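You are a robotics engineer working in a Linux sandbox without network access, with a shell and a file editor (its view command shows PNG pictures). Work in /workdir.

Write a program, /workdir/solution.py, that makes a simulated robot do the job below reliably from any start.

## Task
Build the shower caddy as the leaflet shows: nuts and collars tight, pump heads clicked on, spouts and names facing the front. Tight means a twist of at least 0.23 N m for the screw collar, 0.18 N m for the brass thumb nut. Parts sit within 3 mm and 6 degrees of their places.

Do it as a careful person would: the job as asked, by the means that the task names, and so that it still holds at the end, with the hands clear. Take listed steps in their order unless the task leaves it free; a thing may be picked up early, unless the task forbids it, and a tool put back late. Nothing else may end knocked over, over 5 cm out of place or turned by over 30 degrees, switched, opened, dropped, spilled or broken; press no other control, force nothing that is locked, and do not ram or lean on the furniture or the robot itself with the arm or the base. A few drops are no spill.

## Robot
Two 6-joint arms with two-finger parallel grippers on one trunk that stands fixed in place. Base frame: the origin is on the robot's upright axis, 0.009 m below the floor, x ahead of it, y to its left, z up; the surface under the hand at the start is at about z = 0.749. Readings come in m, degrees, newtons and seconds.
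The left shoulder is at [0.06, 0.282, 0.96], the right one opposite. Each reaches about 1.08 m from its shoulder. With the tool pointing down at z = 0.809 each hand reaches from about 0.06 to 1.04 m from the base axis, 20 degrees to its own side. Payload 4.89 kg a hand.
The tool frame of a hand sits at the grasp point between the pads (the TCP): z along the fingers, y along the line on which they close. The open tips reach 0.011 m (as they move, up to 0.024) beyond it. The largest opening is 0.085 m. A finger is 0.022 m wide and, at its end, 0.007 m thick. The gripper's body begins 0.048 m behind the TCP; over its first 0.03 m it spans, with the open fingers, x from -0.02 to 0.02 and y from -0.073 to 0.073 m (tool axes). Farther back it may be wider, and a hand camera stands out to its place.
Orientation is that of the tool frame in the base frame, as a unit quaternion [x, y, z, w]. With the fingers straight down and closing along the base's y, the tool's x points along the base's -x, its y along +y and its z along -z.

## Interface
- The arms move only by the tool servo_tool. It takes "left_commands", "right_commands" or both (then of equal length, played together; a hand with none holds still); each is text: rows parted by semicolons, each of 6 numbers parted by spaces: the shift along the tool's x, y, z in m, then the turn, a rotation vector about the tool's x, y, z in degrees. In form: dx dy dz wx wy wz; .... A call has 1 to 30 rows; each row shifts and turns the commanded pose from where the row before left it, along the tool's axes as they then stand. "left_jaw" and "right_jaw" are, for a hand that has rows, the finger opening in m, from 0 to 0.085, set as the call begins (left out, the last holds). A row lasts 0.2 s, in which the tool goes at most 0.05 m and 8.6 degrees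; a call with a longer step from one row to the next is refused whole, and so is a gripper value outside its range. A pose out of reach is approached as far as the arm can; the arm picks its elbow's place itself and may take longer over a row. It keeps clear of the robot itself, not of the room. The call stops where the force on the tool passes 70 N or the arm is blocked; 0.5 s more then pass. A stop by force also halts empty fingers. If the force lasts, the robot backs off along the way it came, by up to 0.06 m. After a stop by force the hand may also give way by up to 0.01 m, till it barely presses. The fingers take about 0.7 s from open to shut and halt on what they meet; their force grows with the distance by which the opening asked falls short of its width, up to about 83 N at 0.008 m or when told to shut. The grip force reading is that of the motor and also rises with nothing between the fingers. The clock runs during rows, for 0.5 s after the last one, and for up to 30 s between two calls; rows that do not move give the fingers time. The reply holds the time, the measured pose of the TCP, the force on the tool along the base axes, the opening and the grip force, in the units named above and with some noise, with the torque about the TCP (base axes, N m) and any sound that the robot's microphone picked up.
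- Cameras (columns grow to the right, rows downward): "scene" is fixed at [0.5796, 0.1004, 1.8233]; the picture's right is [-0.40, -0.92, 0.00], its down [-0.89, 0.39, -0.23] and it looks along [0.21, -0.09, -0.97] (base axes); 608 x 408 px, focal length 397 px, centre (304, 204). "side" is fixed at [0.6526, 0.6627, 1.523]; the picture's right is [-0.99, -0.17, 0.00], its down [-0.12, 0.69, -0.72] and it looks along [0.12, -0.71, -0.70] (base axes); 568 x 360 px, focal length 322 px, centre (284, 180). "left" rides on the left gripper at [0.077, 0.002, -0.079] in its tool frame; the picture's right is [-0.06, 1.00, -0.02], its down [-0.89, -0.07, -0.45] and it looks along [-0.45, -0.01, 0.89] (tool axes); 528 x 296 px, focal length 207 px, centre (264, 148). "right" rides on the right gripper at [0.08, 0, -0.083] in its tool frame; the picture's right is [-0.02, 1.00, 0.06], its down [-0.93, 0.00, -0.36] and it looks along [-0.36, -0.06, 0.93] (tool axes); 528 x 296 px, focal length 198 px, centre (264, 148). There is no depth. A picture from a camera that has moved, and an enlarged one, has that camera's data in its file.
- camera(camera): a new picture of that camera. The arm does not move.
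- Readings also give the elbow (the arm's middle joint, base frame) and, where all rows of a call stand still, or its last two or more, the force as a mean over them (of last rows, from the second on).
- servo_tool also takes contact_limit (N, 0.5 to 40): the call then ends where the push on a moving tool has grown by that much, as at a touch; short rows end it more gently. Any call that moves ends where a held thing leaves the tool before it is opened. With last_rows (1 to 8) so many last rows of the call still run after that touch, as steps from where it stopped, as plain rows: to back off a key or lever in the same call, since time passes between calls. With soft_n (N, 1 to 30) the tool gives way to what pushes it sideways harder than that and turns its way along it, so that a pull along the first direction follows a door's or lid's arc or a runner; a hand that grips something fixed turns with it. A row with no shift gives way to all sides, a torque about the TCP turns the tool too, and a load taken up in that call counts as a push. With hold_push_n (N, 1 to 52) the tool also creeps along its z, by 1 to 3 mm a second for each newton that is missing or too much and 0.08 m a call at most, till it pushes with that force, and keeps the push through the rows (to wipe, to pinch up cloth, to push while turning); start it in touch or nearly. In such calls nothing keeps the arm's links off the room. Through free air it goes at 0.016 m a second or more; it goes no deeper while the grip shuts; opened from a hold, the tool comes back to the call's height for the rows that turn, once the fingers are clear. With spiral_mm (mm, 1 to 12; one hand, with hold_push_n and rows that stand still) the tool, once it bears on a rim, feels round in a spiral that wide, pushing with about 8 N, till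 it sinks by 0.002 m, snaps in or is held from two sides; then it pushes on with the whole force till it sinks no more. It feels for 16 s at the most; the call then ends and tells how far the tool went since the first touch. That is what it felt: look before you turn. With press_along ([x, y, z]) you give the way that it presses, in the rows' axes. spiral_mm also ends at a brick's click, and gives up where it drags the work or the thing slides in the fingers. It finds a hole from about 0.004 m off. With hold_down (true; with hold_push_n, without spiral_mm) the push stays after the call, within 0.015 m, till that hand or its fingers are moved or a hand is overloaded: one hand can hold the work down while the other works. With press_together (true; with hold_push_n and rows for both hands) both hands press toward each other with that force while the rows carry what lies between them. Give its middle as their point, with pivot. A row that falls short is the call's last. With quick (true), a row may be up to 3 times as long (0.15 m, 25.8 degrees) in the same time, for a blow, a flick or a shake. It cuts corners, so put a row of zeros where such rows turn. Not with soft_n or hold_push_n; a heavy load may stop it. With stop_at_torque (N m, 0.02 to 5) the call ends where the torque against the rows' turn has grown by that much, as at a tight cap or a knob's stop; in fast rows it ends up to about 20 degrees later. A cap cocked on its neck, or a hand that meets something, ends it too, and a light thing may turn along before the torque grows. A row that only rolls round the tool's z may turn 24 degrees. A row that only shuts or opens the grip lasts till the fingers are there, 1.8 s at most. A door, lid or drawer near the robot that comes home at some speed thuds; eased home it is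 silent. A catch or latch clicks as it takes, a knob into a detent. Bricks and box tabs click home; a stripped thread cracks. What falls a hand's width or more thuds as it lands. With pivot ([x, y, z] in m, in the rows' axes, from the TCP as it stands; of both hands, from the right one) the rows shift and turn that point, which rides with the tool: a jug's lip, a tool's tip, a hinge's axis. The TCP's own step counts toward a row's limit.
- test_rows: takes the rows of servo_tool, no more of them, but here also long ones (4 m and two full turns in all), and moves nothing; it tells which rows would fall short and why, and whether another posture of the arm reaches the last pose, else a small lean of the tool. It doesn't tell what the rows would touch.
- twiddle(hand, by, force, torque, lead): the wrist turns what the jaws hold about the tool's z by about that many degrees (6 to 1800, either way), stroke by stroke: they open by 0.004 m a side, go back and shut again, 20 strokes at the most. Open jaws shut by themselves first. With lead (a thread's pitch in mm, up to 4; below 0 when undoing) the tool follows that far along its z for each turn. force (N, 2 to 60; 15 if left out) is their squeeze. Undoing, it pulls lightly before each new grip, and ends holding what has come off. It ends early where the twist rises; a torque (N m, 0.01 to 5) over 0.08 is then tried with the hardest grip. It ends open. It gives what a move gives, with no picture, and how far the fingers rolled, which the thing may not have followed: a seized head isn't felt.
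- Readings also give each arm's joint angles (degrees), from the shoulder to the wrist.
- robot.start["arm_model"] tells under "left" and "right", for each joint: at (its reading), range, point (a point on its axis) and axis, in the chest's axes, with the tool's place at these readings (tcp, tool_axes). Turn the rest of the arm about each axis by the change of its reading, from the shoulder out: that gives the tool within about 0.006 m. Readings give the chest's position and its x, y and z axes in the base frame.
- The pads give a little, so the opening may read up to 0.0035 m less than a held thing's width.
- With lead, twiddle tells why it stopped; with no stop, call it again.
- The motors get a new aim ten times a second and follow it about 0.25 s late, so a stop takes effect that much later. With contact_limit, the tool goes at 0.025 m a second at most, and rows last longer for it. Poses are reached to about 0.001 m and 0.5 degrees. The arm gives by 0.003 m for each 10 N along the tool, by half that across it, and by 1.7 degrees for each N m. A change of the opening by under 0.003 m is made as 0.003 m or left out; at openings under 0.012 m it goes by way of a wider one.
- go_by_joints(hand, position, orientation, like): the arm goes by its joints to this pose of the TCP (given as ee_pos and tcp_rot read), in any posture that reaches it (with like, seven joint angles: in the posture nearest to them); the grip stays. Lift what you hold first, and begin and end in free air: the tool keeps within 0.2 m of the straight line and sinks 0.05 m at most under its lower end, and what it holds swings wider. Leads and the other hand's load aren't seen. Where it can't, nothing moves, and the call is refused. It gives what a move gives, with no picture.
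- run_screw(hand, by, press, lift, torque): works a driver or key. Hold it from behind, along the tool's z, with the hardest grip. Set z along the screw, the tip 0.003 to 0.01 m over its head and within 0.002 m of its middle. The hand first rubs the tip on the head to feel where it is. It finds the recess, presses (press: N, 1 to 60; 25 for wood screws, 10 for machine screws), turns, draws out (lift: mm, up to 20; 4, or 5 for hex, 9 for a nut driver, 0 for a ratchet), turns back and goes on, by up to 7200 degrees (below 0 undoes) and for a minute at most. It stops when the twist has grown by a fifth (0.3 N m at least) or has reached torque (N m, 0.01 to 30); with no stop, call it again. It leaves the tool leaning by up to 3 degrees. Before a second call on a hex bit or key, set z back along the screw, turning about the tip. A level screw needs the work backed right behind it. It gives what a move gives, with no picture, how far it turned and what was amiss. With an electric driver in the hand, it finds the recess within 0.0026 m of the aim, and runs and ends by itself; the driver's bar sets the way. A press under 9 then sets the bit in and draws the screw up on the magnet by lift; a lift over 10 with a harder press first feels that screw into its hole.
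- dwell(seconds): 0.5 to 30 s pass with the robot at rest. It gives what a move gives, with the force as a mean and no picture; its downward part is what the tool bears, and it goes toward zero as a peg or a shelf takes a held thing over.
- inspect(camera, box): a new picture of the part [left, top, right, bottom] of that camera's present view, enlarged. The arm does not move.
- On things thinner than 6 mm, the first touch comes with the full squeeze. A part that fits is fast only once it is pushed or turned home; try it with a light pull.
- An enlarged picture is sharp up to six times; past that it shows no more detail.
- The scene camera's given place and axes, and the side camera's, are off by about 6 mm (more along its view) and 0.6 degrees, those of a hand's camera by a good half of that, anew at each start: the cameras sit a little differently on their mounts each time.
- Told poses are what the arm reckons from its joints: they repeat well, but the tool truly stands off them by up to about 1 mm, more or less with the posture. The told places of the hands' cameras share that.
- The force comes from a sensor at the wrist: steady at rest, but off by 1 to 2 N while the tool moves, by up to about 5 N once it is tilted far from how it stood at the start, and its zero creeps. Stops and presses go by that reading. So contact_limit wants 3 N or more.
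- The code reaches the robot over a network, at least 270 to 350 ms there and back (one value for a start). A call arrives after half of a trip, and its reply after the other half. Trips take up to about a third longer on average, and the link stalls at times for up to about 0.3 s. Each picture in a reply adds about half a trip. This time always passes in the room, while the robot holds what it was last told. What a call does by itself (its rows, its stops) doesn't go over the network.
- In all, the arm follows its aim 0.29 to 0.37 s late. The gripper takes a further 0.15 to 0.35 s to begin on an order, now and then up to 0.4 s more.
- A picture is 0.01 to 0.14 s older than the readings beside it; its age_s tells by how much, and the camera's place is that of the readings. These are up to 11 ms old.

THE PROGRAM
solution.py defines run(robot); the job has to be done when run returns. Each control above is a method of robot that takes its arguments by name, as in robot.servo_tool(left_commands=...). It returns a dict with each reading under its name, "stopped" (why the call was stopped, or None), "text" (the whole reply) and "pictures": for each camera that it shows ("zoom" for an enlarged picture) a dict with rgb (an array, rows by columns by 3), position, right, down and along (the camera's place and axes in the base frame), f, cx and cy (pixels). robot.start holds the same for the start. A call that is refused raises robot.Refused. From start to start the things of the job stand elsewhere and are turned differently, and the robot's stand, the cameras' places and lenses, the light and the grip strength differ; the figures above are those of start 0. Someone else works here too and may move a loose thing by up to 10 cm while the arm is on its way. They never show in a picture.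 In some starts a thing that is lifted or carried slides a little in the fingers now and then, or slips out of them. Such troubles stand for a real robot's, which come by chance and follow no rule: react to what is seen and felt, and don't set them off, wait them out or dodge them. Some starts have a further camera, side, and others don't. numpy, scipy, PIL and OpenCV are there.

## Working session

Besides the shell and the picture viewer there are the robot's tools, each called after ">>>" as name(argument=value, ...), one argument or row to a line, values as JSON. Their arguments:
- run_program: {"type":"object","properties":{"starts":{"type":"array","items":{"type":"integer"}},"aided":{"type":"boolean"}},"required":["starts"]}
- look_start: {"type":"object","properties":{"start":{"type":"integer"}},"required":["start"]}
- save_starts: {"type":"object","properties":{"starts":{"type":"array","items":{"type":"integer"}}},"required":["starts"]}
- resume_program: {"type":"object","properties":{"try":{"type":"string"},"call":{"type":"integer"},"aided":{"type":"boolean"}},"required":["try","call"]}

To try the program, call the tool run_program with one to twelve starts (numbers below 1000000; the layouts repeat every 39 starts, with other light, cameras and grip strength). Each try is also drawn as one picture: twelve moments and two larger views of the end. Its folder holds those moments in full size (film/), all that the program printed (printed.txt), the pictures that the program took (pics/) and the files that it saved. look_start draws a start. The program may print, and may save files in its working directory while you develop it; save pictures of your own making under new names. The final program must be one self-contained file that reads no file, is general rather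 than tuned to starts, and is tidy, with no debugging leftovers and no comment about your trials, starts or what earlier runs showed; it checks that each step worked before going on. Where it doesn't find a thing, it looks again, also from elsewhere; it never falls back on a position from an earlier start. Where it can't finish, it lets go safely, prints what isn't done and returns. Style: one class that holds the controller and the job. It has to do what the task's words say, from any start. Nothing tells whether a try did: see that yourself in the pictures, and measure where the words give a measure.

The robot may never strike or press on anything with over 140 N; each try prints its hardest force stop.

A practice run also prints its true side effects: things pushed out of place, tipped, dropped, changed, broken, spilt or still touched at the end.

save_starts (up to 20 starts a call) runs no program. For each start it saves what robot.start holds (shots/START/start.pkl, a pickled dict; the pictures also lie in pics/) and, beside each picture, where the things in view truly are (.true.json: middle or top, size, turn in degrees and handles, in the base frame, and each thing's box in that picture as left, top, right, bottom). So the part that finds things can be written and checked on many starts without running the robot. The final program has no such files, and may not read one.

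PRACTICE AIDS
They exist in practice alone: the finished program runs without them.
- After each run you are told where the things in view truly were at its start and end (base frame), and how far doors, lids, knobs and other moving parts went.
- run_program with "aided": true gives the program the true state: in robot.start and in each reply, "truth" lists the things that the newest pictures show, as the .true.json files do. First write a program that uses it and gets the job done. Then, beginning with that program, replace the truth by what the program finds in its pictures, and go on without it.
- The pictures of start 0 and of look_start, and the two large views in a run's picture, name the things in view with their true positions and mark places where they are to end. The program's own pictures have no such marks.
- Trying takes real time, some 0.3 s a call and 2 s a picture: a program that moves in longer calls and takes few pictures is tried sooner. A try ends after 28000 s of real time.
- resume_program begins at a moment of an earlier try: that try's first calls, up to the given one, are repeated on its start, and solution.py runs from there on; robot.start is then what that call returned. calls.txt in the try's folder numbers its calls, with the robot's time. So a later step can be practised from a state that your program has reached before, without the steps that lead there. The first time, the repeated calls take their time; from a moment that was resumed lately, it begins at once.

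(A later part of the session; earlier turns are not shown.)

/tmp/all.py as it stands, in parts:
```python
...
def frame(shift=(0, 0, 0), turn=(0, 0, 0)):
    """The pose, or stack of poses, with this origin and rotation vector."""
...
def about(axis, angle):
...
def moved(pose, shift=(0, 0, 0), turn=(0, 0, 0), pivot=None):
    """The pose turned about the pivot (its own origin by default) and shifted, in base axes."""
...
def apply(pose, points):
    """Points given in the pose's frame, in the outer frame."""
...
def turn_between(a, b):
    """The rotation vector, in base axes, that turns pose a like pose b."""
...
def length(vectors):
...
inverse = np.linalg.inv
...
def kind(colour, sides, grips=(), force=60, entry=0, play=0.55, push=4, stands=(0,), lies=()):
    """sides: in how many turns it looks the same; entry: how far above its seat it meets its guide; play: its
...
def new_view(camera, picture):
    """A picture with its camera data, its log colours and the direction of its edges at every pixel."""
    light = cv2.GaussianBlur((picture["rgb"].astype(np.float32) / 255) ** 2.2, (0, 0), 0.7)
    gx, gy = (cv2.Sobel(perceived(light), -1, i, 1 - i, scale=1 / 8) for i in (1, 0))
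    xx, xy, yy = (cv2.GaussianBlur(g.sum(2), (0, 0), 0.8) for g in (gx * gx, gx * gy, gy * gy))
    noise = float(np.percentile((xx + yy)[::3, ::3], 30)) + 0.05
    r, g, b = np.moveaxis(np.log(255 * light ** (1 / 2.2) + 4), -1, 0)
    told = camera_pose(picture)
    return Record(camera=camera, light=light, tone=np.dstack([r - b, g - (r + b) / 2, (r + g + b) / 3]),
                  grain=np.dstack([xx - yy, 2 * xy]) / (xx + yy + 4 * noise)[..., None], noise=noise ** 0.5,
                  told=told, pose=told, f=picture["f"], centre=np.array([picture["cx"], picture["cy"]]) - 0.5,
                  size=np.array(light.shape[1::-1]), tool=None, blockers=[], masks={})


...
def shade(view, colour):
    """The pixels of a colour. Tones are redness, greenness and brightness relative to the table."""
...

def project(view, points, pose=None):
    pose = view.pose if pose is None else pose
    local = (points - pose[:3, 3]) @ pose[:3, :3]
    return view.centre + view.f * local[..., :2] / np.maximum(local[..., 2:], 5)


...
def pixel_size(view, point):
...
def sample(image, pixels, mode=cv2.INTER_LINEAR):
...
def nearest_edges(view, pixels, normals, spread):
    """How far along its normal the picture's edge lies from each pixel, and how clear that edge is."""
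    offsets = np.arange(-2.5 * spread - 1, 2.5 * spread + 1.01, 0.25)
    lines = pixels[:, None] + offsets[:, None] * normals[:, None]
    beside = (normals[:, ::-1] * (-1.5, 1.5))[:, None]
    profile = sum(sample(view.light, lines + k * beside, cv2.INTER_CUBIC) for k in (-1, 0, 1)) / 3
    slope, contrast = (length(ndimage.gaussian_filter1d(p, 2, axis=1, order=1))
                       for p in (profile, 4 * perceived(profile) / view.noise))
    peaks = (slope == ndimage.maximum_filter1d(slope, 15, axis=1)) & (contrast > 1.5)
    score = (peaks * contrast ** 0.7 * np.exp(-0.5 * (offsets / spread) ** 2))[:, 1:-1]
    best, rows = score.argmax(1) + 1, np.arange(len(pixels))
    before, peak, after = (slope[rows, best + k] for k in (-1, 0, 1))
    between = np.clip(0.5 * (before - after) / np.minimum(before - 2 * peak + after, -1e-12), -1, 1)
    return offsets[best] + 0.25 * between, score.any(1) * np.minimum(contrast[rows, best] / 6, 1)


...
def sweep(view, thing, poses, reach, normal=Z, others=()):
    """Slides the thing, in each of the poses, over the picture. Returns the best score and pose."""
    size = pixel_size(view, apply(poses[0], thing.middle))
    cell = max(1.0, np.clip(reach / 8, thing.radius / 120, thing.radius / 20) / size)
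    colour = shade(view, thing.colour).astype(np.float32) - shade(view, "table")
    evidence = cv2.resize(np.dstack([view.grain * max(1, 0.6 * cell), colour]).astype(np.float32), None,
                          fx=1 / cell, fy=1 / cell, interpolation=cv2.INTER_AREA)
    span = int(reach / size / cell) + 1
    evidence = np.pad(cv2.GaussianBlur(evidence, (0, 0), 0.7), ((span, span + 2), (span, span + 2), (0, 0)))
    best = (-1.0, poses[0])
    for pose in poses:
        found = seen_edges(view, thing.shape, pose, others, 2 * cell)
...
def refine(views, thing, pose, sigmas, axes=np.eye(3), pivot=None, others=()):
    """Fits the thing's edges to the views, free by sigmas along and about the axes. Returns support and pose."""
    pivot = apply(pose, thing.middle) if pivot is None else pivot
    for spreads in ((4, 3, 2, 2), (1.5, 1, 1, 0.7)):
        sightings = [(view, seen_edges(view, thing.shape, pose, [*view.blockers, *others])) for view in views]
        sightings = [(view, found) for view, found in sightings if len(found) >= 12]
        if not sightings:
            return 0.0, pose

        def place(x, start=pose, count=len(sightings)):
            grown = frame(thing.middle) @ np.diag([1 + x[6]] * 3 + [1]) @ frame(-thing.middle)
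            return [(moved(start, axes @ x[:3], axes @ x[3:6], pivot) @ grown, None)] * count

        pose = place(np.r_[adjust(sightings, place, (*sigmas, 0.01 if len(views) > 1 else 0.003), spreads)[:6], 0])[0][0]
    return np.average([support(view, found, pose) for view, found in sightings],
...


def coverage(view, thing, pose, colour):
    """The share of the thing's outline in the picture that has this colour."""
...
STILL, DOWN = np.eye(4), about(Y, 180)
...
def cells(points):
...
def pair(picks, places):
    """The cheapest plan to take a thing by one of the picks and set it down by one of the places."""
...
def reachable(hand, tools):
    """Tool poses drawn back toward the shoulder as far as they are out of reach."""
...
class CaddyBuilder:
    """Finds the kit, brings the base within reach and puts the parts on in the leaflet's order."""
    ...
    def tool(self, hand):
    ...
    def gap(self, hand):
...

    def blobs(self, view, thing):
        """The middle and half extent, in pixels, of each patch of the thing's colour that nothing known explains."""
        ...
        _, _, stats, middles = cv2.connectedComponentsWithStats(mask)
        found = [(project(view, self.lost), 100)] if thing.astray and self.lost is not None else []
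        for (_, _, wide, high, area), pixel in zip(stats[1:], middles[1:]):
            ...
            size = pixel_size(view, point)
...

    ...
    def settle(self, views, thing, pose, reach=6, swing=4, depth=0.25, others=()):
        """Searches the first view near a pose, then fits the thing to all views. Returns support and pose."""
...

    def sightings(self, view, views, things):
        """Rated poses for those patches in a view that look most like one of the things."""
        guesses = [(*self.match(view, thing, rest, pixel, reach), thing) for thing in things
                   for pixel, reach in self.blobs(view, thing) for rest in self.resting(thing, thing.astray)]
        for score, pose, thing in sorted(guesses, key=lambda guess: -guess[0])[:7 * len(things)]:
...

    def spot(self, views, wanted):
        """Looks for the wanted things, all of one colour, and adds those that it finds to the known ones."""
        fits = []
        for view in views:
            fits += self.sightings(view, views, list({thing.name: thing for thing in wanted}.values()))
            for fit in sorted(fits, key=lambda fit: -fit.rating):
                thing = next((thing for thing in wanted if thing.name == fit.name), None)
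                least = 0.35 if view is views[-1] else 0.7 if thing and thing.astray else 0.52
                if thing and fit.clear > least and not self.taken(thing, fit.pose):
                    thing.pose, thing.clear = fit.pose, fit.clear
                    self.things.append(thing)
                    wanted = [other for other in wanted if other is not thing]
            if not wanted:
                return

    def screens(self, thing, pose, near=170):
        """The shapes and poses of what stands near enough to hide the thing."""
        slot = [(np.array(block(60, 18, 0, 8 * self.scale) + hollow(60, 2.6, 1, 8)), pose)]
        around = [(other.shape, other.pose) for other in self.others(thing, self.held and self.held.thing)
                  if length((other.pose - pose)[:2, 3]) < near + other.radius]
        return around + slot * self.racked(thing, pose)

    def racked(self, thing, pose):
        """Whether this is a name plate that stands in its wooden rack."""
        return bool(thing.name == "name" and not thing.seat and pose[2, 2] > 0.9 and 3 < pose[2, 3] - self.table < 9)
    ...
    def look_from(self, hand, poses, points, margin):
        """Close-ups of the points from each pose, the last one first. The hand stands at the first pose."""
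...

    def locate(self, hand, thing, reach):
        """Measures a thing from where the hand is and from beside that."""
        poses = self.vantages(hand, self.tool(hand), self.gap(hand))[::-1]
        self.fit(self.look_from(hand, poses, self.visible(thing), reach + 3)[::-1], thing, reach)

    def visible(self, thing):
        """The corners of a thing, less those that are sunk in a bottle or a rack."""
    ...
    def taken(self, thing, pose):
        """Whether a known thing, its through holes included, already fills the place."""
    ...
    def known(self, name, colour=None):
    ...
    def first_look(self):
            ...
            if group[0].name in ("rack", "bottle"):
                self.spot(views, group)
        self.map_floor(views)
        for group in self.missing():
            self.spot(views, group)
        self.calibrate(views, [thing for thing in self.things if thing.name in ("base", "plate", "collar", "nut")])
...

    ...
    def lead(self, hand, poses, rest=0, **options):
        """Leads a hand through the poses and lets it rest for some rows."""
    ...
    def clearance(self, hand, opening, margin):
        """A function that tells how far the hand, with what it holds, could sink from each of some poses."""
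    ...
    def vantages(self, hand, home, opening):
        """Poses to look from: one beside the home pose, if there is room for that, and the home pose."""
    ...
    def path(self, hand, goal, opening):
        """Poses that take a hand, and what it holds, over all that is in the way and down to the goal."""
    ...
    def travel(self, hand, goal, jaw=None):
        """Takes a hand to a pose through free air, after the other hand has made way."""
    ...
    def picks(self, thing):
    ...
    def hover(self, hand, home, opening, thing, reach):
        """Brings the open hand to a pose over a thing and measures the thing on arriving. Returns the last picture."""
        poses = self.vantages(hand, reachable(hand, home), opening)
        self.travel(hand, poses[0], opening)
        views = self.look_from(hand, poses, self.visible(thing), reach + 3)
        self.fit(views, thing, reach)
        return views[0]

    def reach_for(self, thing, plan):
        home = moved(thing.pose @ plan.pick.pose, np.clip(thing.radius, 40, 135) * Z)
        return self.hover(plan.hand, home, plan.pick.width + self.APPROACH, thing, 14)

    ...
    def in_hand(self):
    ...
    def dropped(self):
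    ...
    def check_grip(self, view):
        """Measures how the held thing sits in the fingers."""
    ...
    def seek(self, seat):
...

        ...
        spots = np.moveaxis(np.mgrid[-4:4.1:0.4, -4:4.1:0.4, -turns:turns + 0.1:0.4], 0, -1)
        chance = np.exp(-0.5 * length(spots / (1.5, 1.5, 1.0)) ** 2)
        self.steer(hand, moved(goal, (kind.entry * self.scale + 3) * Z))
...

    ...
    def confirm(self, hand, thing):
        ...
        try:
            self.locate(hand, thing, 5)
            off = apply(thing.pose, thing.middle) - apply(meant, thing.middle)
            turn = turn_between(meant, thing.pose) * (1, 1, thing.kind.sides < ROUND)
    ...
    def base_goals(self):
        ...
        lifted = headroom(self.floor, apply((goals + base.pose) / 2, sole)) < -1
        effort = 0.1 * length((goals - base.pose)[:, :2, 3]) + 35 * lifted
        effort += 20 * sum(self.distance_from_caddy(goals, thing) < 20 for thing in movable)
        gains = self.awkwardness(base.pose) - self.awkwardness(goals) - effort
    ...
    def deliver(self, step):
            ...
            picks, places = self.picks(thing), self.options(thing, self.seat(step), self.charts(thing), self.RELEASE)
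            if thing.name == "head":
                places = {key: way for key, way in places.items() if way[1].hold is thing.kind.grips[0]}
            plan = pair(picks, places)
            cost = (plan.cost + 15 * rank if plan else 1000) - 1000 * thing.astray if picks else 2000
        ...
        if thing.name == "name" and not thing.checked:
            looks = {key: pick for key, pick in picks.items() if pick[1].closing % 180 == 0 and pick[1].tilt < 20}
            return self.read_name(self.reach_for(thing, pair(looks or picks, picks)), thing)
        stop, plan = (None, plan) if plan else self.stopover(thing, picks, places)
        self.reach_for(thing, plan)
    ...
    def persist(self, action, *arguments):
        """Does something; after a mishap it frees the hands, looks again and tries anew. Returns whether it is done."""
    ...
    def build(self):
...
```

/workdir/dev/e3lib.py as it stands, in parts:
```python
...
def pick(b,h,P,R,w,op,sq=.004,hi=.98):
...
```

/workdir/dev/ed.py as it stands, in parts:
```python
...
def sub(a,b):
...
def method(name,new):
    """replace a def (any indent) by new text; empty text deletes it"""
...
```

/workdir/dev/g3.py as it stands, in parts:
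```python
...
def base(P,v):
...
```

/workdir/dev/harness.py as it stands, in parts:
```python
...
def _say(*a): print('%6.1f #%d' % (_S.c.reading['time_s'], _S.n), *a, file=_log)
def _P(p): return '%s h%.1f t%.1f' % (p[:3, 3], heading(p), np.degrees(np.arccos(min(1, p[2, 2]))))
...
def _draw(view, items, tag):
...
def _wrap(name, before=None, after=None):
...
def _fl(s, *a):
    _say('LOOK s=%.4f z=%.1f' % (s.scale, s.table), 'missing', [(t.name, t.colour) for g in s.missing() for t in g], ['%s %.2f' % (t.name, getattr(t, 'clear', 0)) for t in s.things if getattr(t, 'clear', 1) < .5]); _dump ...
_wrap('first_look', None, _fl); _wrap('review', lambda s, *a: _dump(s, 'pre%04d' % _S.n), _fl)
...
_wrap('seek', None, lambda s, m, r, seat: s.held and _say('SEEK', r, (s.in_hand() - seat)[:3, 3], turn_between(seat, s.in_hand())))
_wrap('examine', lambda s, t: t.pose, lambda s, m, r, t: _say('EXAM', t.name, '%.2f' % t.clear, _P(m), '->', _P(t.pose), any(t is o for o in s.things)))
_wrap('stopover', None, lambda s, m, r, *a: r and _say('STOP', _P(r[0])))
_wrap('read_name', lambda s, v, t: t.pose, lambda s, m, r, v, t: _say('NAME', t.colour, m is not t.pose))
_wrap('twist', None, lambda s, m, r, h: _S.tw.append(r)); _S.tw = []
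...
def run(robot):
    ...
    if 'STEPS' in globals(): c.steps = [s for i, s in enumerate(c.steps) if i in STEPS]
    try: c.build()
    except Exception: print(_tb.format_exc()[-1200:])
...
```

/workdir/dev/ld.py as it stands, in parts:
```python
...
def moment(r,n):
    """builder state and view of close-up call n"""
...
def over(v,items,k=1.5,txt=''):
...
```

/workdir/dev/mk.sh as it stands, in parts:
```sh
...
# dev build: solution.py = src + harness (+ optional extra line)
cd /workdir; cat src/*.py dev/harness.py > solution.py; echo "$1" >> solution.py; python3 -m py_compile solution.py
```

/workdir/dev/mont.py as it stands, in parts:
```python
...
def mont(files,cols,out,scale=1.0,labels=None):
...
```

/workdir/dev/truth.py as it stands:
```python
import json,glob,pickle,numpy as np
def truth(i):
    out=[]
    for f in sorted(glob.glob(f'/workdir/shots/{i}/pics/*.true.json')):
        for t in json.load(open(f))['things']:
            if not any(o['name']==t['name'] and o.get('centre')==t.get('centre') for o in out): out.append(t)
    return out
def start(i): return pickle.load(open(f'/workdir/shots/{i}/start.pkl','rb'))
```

```bash
cd /workdir/dev && cp -r ../src src_021 && cat > p10.py <<'EOF'
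from ed import *
sub("tool=None, blockers=[], masks={})","tool=None, blockers=[], masks={}, heed=None)")
sub('''def project(view, points, pose=None):''','''def focused(view, thing, pose):
    """A near view of a name plate with those edges played down that do not border on its colour."""
    size = thing.radius / pixel_size(view, pose[:3, 3])
    if thing.name != "name" or size < 55 or shade(view, thing.colour).sum() < 0.04 * size ** 2:
        return view
    heed = 0.1 + 0.9 * cv2.dilate(shade(view, thing.colour), np.ones((7, 7))).astype(np.float32)
    return Record(**dict(vars(view), grain=view.grain * heed[..., None], heed=heed))


def project(view, points, pose=None):''')
sub('''    peaks = (slope ==''','''    if view.heed is not None:
        contrast *= sample(view.heed, lines) ** 2
    peaks = (slope ==''')
sub('''    size = pixel_size(view, apply(poses[0], thing.middle))
''','''    view, size = focused(view, thing, poses[0]), pixel_size(view, apply(poses[0], thing.middle))
''')
sub('''    pivot = apply(pose, thing.middle) if pivot is None else pivot
''','''    pivot = apply(pose, thing.middle) if pivot is None else pivot
    views = [focused(view, thing, pose) for view in views]
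''')
method('read_name','''
    def faces_front(self, view, thing):
        """Whether a name plate's lettering is on what its pose takes for the front."""
        facing = np.sign(apply(inverse(thing.pose), view.pose[:3, 3])[1])
        face = np.mgrid[-21:21:0.25, :1, 11:23:0.5].T[:, 0] + 2 * facing * Y
        tones = np.log(sample(view.light, project(view, apply(thing.pose, self.scale * face))).sum(-1) + 0.003)
        strokes = ndimage.gaussian_filter(tones, (2, 1)) - ndimage.gaussian_filter(tones, (2, 10))
        return (abs(strokes).mean(1).max() > 0.06) == (facing < 0)

    def read_name(self, thing):
        """Looks at a name plate's face and turns its pose so that the lettering is on its front."""
        along = thing.pose[:2, 0] * np.sign(thing.pose[1, 0])
        views = self.peer_at(thing, thing.pose, 45, np.degrees(np.arctan2(-along[0], along[1])))
        self.fit(views, thing, 14)
        if not self.faces_front(views[0], thing):
            thing.pose = thing.pose @ about(Z, 180)
        thing.checked = True
''')
sub('''    def locate(self, hand, thing, reach):
        """Measures a thing from where the hand is and from beside that."""
        poses = self.vantages(hand, self.tool(hand), self.gap(hand))[::-1]
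        self.fit(self.look_from(hand, poses, self.visible(thing), reach + 3)[::-1], thing, reach)
''','''    def peer_at(self, thing, pose, height, turn=0):
        """Close-ups, by the nearer hand, of where a thing would be in this pose."""
        middle = apply(pose, thing.middle)
        hand = "left" if middle[1] > 0 else "right"
        home = reachable(hand, frame(middle + (height + thing.radius) * Z, turn * Z) @ about(Y, -10) @ DOWN)
        home = reachable(hand, moved(home, max(20 - self.clearance(hand, 85, 12)(home), 0) * Z))
        poses = self.vantages(hand, home, 85)
        self.travel(hand, poses[0], 85)
        return self.look_from(hand, poses, apply(pose, thing.corners), 22)

    def locate(self, hand, thing, reach):
        """Measures a thing from where the hand is and from beside that. Returns the first picture."""
        poses = self.vantages(hand, self.tool(hand), self.gap(hand))[::-1]
        views = self.look_from(hand, poses, self.visible(thing), reach + 3)[::-1]
        self.fit(views, thing, reach)
        return views[0]
''')
method('spot','''
    def spot(self, views, wanted):
        """Looks for the wanted things, all of one colour, and adds those that it finds to the known ones."""
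        fits, examined = [], []
        for view in views:
            fits += self.sightings(view, views, list({thing.name: thing for thing in wanted}.values()))
            for fit in sorted(fits, key=lambda fit: -fit.rating):
                thing = next((thing for thing in wanted if thing.name == fit.name), None)
                least = 0.35 if view is views[-1] else 0.65 if thing and thing.astray else 0.52
                if not thing or fit.clear < least or self.taken(thing, fit.pose):
                    continue
                if thing.astray:
                    middle = apply(fit.pose, thing.middle)
                    if len(examined) > 4 or any(length(middle - other) < 12 for other in examined):
                        continue
                    examined.append(middle)
                    thing, fit = self.examine(thing, fit.pose, wanted)
                if thing:
                    thing.pose = fit.pose
                    self.things.append(thing)
                    wanted = [other for other in wanted if other is not thing]
            if not wanted:
                return
''')
method('examine','''
    def examine(self, thing, rough, wanted):
        """Looks from near at what may be a stray thing. Returns which of the wanted it is, if any, and how it lies."""
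        views, middle = self.peer_at(thing, rough, 60), apply(rough, thing.middle)
        kinds = {other.name: other for other in wanted}
        clear, pose = self.settle(views, thing, rough, depth=3, others=self.screens(thing, rough))
        fits = [Record(clear=clear + 0.02, name=thing.name, pose=pose),
                *self.sightings(views[0], views, list(kinds.values()), middle)]
        for fit in sorted(fits, key=lambda fit: -fit.clear):
            thing = kinds[fit.name]
            coloured = max(coverage(view, thing, fit.pose, thing.colour) for view in views) > 0.4
            if fit.clear > 0.45 and coloured and not self.taken(thing, fit.pose):
                return thing, fit
        return None, None
''')
sub("def blobs(self, view, thing):","def blobs(self, view, thing, hint=None):")
sub("found = [(project(view, self.lost), 100)] if thing.astray and self.lost is not None else []","found = [(project(view, hint), 100)] if thing.astray and hint is not None else []")
sub("def sightings(self, view, views, things):","def sightings(self, view, views, things, hint):")
sub('''"""Rated poses for those patches in a view that look most like one of the things."""''','''"""Rated poses for those patches in a view, or places near the hint, that look most like one of the things."""''')
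sub("for pixel, reach in self.blobs(view, thing) for rest","for pixel, reach in self.blobs(view, thing, hint) for rest")
sub("list({thing.name: thing for thing in wanted}.values()))","list({thing.name: thing for thing in wanted}.values()), self.lost)")
sub('''            self.spot(views, group)
        for thing in [thing for thing in self.things if thing.astray]:
            self.examine(thing)
''','''            self.spot(views, group)
''')
sub('''            looks = {key: pick for key, pick in picks.items() if pick[1].closing % 180 == 0 and pick[1].tilt < 20}
            return self.read_name(self.reach_for(thing, pair(looks or picks, picks)), thing)
''','''            return self.read_name(thing)
''')
sub('''        """Brings the open hand to a pose over a thing and measures the thing on arriving. Returns the last picture."""''','''        """Brings the open hand to a pose over a thing and measures the thing on arriving."""''')
sub('''        views = self.look_from(hand, poses, self.visible(thing), reach + 3)
        self.fit(views, thing, reach)
        return views[0]
''','''        self.fit(self.look_from(hand, poses, self.visible(thing), reach + 3), thing, reach)
''')
sub("        return self.hover(plan.hand, home,","        self.hover(plan.hand, home,")
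sub('''            self.locate(hand, thing, 5)
            off =''','''            view = self.locate(hand, thing, 5)
            if thing.name == "name" and not self.faces_front(view, thing):
                raise RuntimeError("the name faces the back")
            off =''')
sub("(1.5, 1.5, 1.0)) ** 2)",'(1.5, 1.5, 0.5 if thing.name == "name" else 1)) ** 2)')
sub('''        effort = 0.1 * length((goals - base.pose)[:, :2, 3]) + 35 * lifted
''','''        at_edge = self.floor[cells(apply(goals, 1.8 * sole))].min(-1) < self.table - 1
        effort = 0.1 * length((goals - base.pose)[:, :2, 3]) + 30 * lifted + 30 * at_edge
''')
sub('''            if thing.name == "head":
                places = {key: way for key, way in places.items() if way[1].hold is thing.kind.grips[0]}
''','''            if thing.name in ("head", "name"):
                places = {key: way for key, way in places.items() if way[1].hold.width == thing.kind.grips[0].width}
''')
s=open('harness.py').read()
s=s.replace("""_wrap('examine', lambda s, t: t.pose, lambda s, m, r, t: _say('EXAM', t.name, '%.2f' % t.clear, _P(m), '->', _P(t.pose), any(t is o for o in s.things)))""",
"""_wrap('peer_at', None, lambda s, m, r, *a: setattr(_S, 'views', r))
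def _ex(s, m, r, t, rough, w):
    if not r: return
    _say('EXAM', t.name, _P(rough), '->', r[0] and '%s %.2f %s' % (r[0].name, r[1].clear, _P(r[1].pose)), [v.n for v in _S.views])
    for v in _S.views: _draw(v, [((r[0].shape, r[1].pose, []), (0, 0, 255)) if r[0] else ((t.shape, rough, []), (255, 0, 255))], 'exam ' + t.name)
_wrap('examine', None, _ex)
_travel = CaddyBuilder.travel; _S.rng = None
def _tr(s, hand, goal, jaw=None):
    D = globals().get('DROP', [])
    if s.held and s.held.thing.name in D and not s.held.thing.astray:
        D.remove(s.held.thing.name); _S.rng = _S.rng or np.random.default_rng(int(s.table * 1000)); way = s.path(hand, goal, s.gap(hand))
        k = min(int(_S.rng.integers(3, 9)), max(len(way) - 3, 1)); s.lead(hand, way[:k]); _say('DROP', s.held.thing.name, _P(s.in_hand()))
        s.lead(hand, way[k:k + 4] or way[-1:], jaw=s.gap(hand) + 9); s.dropped()
    _travel(s, hand, goal, jaw)
CaddyBuilder.travel = _tr""")
s=s.replace("_wrap('read_name', lambda s, v, t: t.pose, lambda s, m, r, v, t: _say('NAME', t.colour, m is not t.pose))","_wrap('faces_front', None, lambda s, m, r, v, t: _say('NAME', t.colour, r))")
s=s.replace(", ['%s %.2f' % (t.name, getattr(t, 'clear', 0)) for t in s.things if getattr(t, 'clear', 1) < .5])",")")
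s=s.replace("    try: c.build()","""    if globals().get('LAX'):
        c.screw = lambda t: setattr(t, 'fast', True); ps = c.persist
        def lax(a, *k):
            r = ps(a, *k)
            if k and not r: _say('!!! GAVE UP', k[0].name); k[0].done = True; c.persist(c.free_hands); return k[0].name in ('nut', 'name', 'head', 'collar', 'tray')
            return r
        c.persist = lax
    try: c.build()""")
open('harness.py','w').write(s)
EOF
python3 p10.py; cat > a.py <<'EOF'
from ld import *
ims=[]
for r,n in [('021_23',621),('021_23',656),('021_23',774),('021_21',649),('021_21',684),('021_33',580),('021_33',595),('021_33',634)]:
    c,v=moment(r,n); m=c.held.offset; c.check_grip(v); print(r,n,(c.held.offset-m)[:3,3],turn_between(m,c.held.offset)); ims.append(over(v,[(c.held.thing,c.in_hand(),[])],1,str(n)))
for r,ns,col in [('021_33',(603,605),'orange'),('021_33',(571,569),'orange'),('021_23',(821,819),'pink'),('021_21',(726,728),'pink')]:
    c,v=moment(r,ns[0]); vs=[v,moment(r,ns[1])[1]]; t=c.known('name',col)[0]; m=t.pose; c.fit(vs,t,5 if t.seat else 14); print(r,ns,(t.pose-m)[:3,3],turn_between(m,t.pose)); ims.append(over(v,[(t,t.pose,[])],1,str(ns[0])))
mont(ims,4,'../view/a.png',.8)
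EOF
python3 a.py
```

```text
021_23 621 [0.59 0.28 0.12] [-0.05  0.32 -0.33]
021_23 656 [-4.16 -0.59  1.06] [ 0.05 -8.03 -0.06]
021_23 774 [-0.76  0.12  0.36] [-0.04 -0.22 -0.15]
021_21 649 [-0.42  0.15  0.02] [0.21 0.29 0.62]
021_21 684 [ 0.23  0.02 -0.06] [-0.05  0.54 -0.16]
021_33 580 [-0.1  -0.04 -0.05] [ 0.25 -0.1  -0.18]
021_33 595 [-1.64 -0.21  1.5 ] [ 0.02 -1.44  0.55]
021_33 634 [-1.18 -0.22  0.19] [ 0.07 -0.57  0.14]
021_33 (603, 605) [-0.75 -0.44  0.29] [-0.01  0.   -0.34]
021_33 (571, 569) [0.93 0.42 1.04] [-0.    0.02 -0.87]
021_23 (821, 819) [-0.45  0.26  0.43] [-0.01  0.03  0.33]
021_21 (726, 728) [-0.1   0.21 -0.56] [ 0.02 -0.04 -0.21]
```

View /workdir/view/a.png

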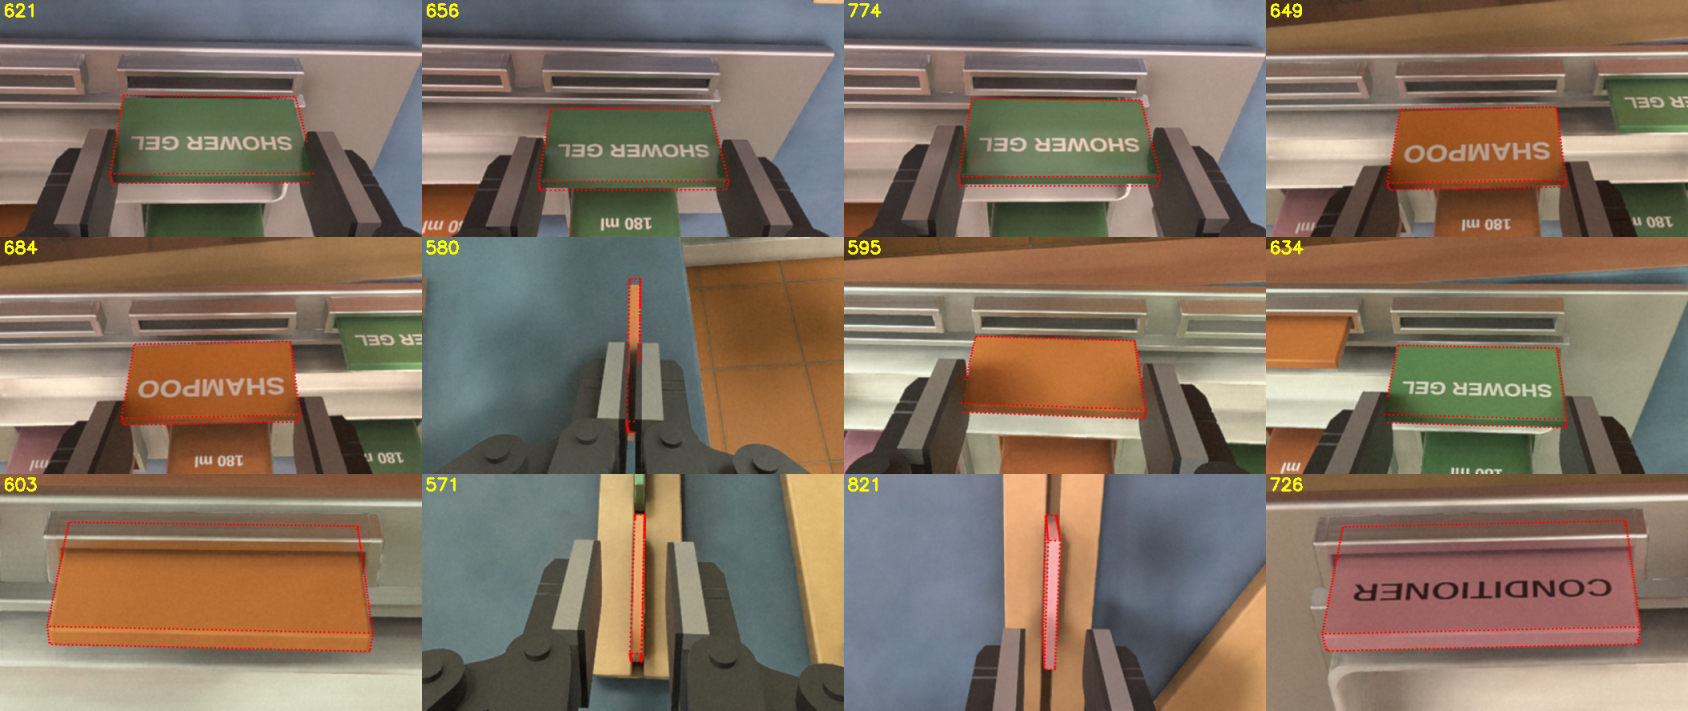

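```bash
cd /workdir && wc -l src/*.py && ls dev && cat dev/sim.py
```

```text
  207 src/a_geometry.py
   93 src/b_parts.py
  240 src/c_vision.py
  169 src/d_plan.py
  470 src/e_look.py
  451 src/f_move.py
  230 src/g_job.py
 1860 total
a.py
e1.py
e2.py
e3.py
e3lib.py
e4.py
e5.py
e6.py
e7.py
e8.py
e9.py
ed.py
fl.py
g1.py
g2.py
g3.py
g4.py
harness.py
ld.py
lg.sh
lib0.py
looks
mk.sh
mont.py
ortho.py
ov.sh
p1.py
p10.py
p2.py
p3.py
p4.py
p5.py
p6.py
p7.py
p8.py
p9.py
s1.py
s2.py
s3.py
s4.py
s5.py
s6.py
s7.py
sim.py
src_019
src_020
src_021
sum.py
t1.py
t2.py
t3.py
t4.py
t5.py
t6.py
t7.py
t8.py
top.py
truth.py
u1.py
u2.py
u3.py
u4.py
u5.py
vis.py
x1.py
# kinematic dry run of the planner on a saved first look
from ld import *
import multiprocessing as mp
class Fake:
    class Refused(Exception): pass
    def __init__(s,c): s.c=c; s.t=0; s.out=[]
    def servo_tool(s,**k):
        c=s.c; r=dict(c.reading,stopped=None,text='snap')
        for h in HANDS:
            if h+'_commands' not in k: continue
            rows=np.array([[float(x) for x in a.split()] for a in k[h+'_commands'].split(';')]); T=c.tool(h); q=3 if k.get('quick') else 1
            for a in rows:
                assert length(a[:3])<=.05*q and length(a[3:])<=max(8.6*q,24*(length(a[3:5])<1e-3)),(a,k.keys())
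                T=T@frame(1000*a[:3],a[3:]); p=posture(h,T)
                if p.span>816 or abs(p.spin)>174: s.out.append('[span %.0f spin %.0f]'%(p.span,p.spin))
            r[h+'_ee_pos']=T[:3,3]/1000; r[h+'_tcp_rot']=Rotation.from_matrix(T[:3,:3]).as_quat()
            if h+'_jaw' in k: r[h+'_finger_gap']=k[h+'_jaw'] or .013
        s.t+=.85+.2*len(rows); return r
def load(f):
    c=CaddyBuilder(Record(start=start(0))); d=pickle.load(open(f,'rb'))
    for k in ('scale','table','floor','things','base'): setattr(c,k,d[k])
    for t in c.things: vars(t).update(vars(c.new_thing(t.name,t.colour)),pose=t.pose)
    return c
def dry(f):
    c=load(f); R=c.robot=Fake(c); o=R.out; t0=time.process_time(); rng=np.random.default_rng(len(f)+int(c.table*100))
    c.station_both(*c.PARK); import ld; ld.refine=lambda v,t,p,*a,**k:(1,p)
    c.find_caddy=c.fit=c.check_grip=c.confirm=c.watch=lambda *a,**k:None
    c.close_up=lambda h,*a:Record(blockers=[],tool=c.tool(h),pose=c.tool(h)@c.mount[h],f=200,centre=np.array([264,148]),size=np.array([528,296]))
    def rn(v,t):
        t.checked=True
        if rng.random()<.5: t.pose=t.pose@about(Z,180); return True
    c.read_name=rn; tk=c.take
    def take(t,p):
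        j=c.jaws; c.jaws=lambda h,w:j(h,p.pick.width); tk(t,p); c.jaws=j; c.strength=7; o.append('%s:%s%d(%.0f)'%(t.name[:3],p.hand[0],p.pick.tilt,p.cost))
    c.take=take
    def screw(t):
        h,g,arc=c.stroke_plan(t); o.append('~%s%d/%d'%(h[0],g.tilt,10*len(arc)-10)); c.fasten(t)
    c.screw=screw; b=lambda:'(%.0f,%.0f,%.0f)'%(*c.base.pose[:2,3],heading(c.base.pose))
    hl=c.haul; c.haul=lambda g,p,l:(hl(g,p,l),o.append('HAUL%s^%.0f%s'%([int(q.pick.tilt) for q in p],l,b())))
    o.append(b())
    try: c.bring_base()
    except RuntimeError as e: o.append('!!'+str(e))
    o.append(b()); pickle.dump({k:getattr(c,k) for k in ('scale','table','floor','things','base')},open('/tmp/b%s.pkl'%re.findall(r'\d+',f)[-1],'wb'))
    for s in iter(c.next_step,None):
        try: c.install(s)
        except (RuntimeError,ValueError) as e: o.append('!!'+str(e)[:40]); s.done=True
    return '%s t%.0f cpu%.0f '%(re.findall(r'\d+',f)[-1],R.t,time.process_time()-t0)+' '.join(o)
if __name__=='__main__':
    for r in mp.Pool(2).imap(dry,sys.argv[1:]): print(r,flush=True)
```

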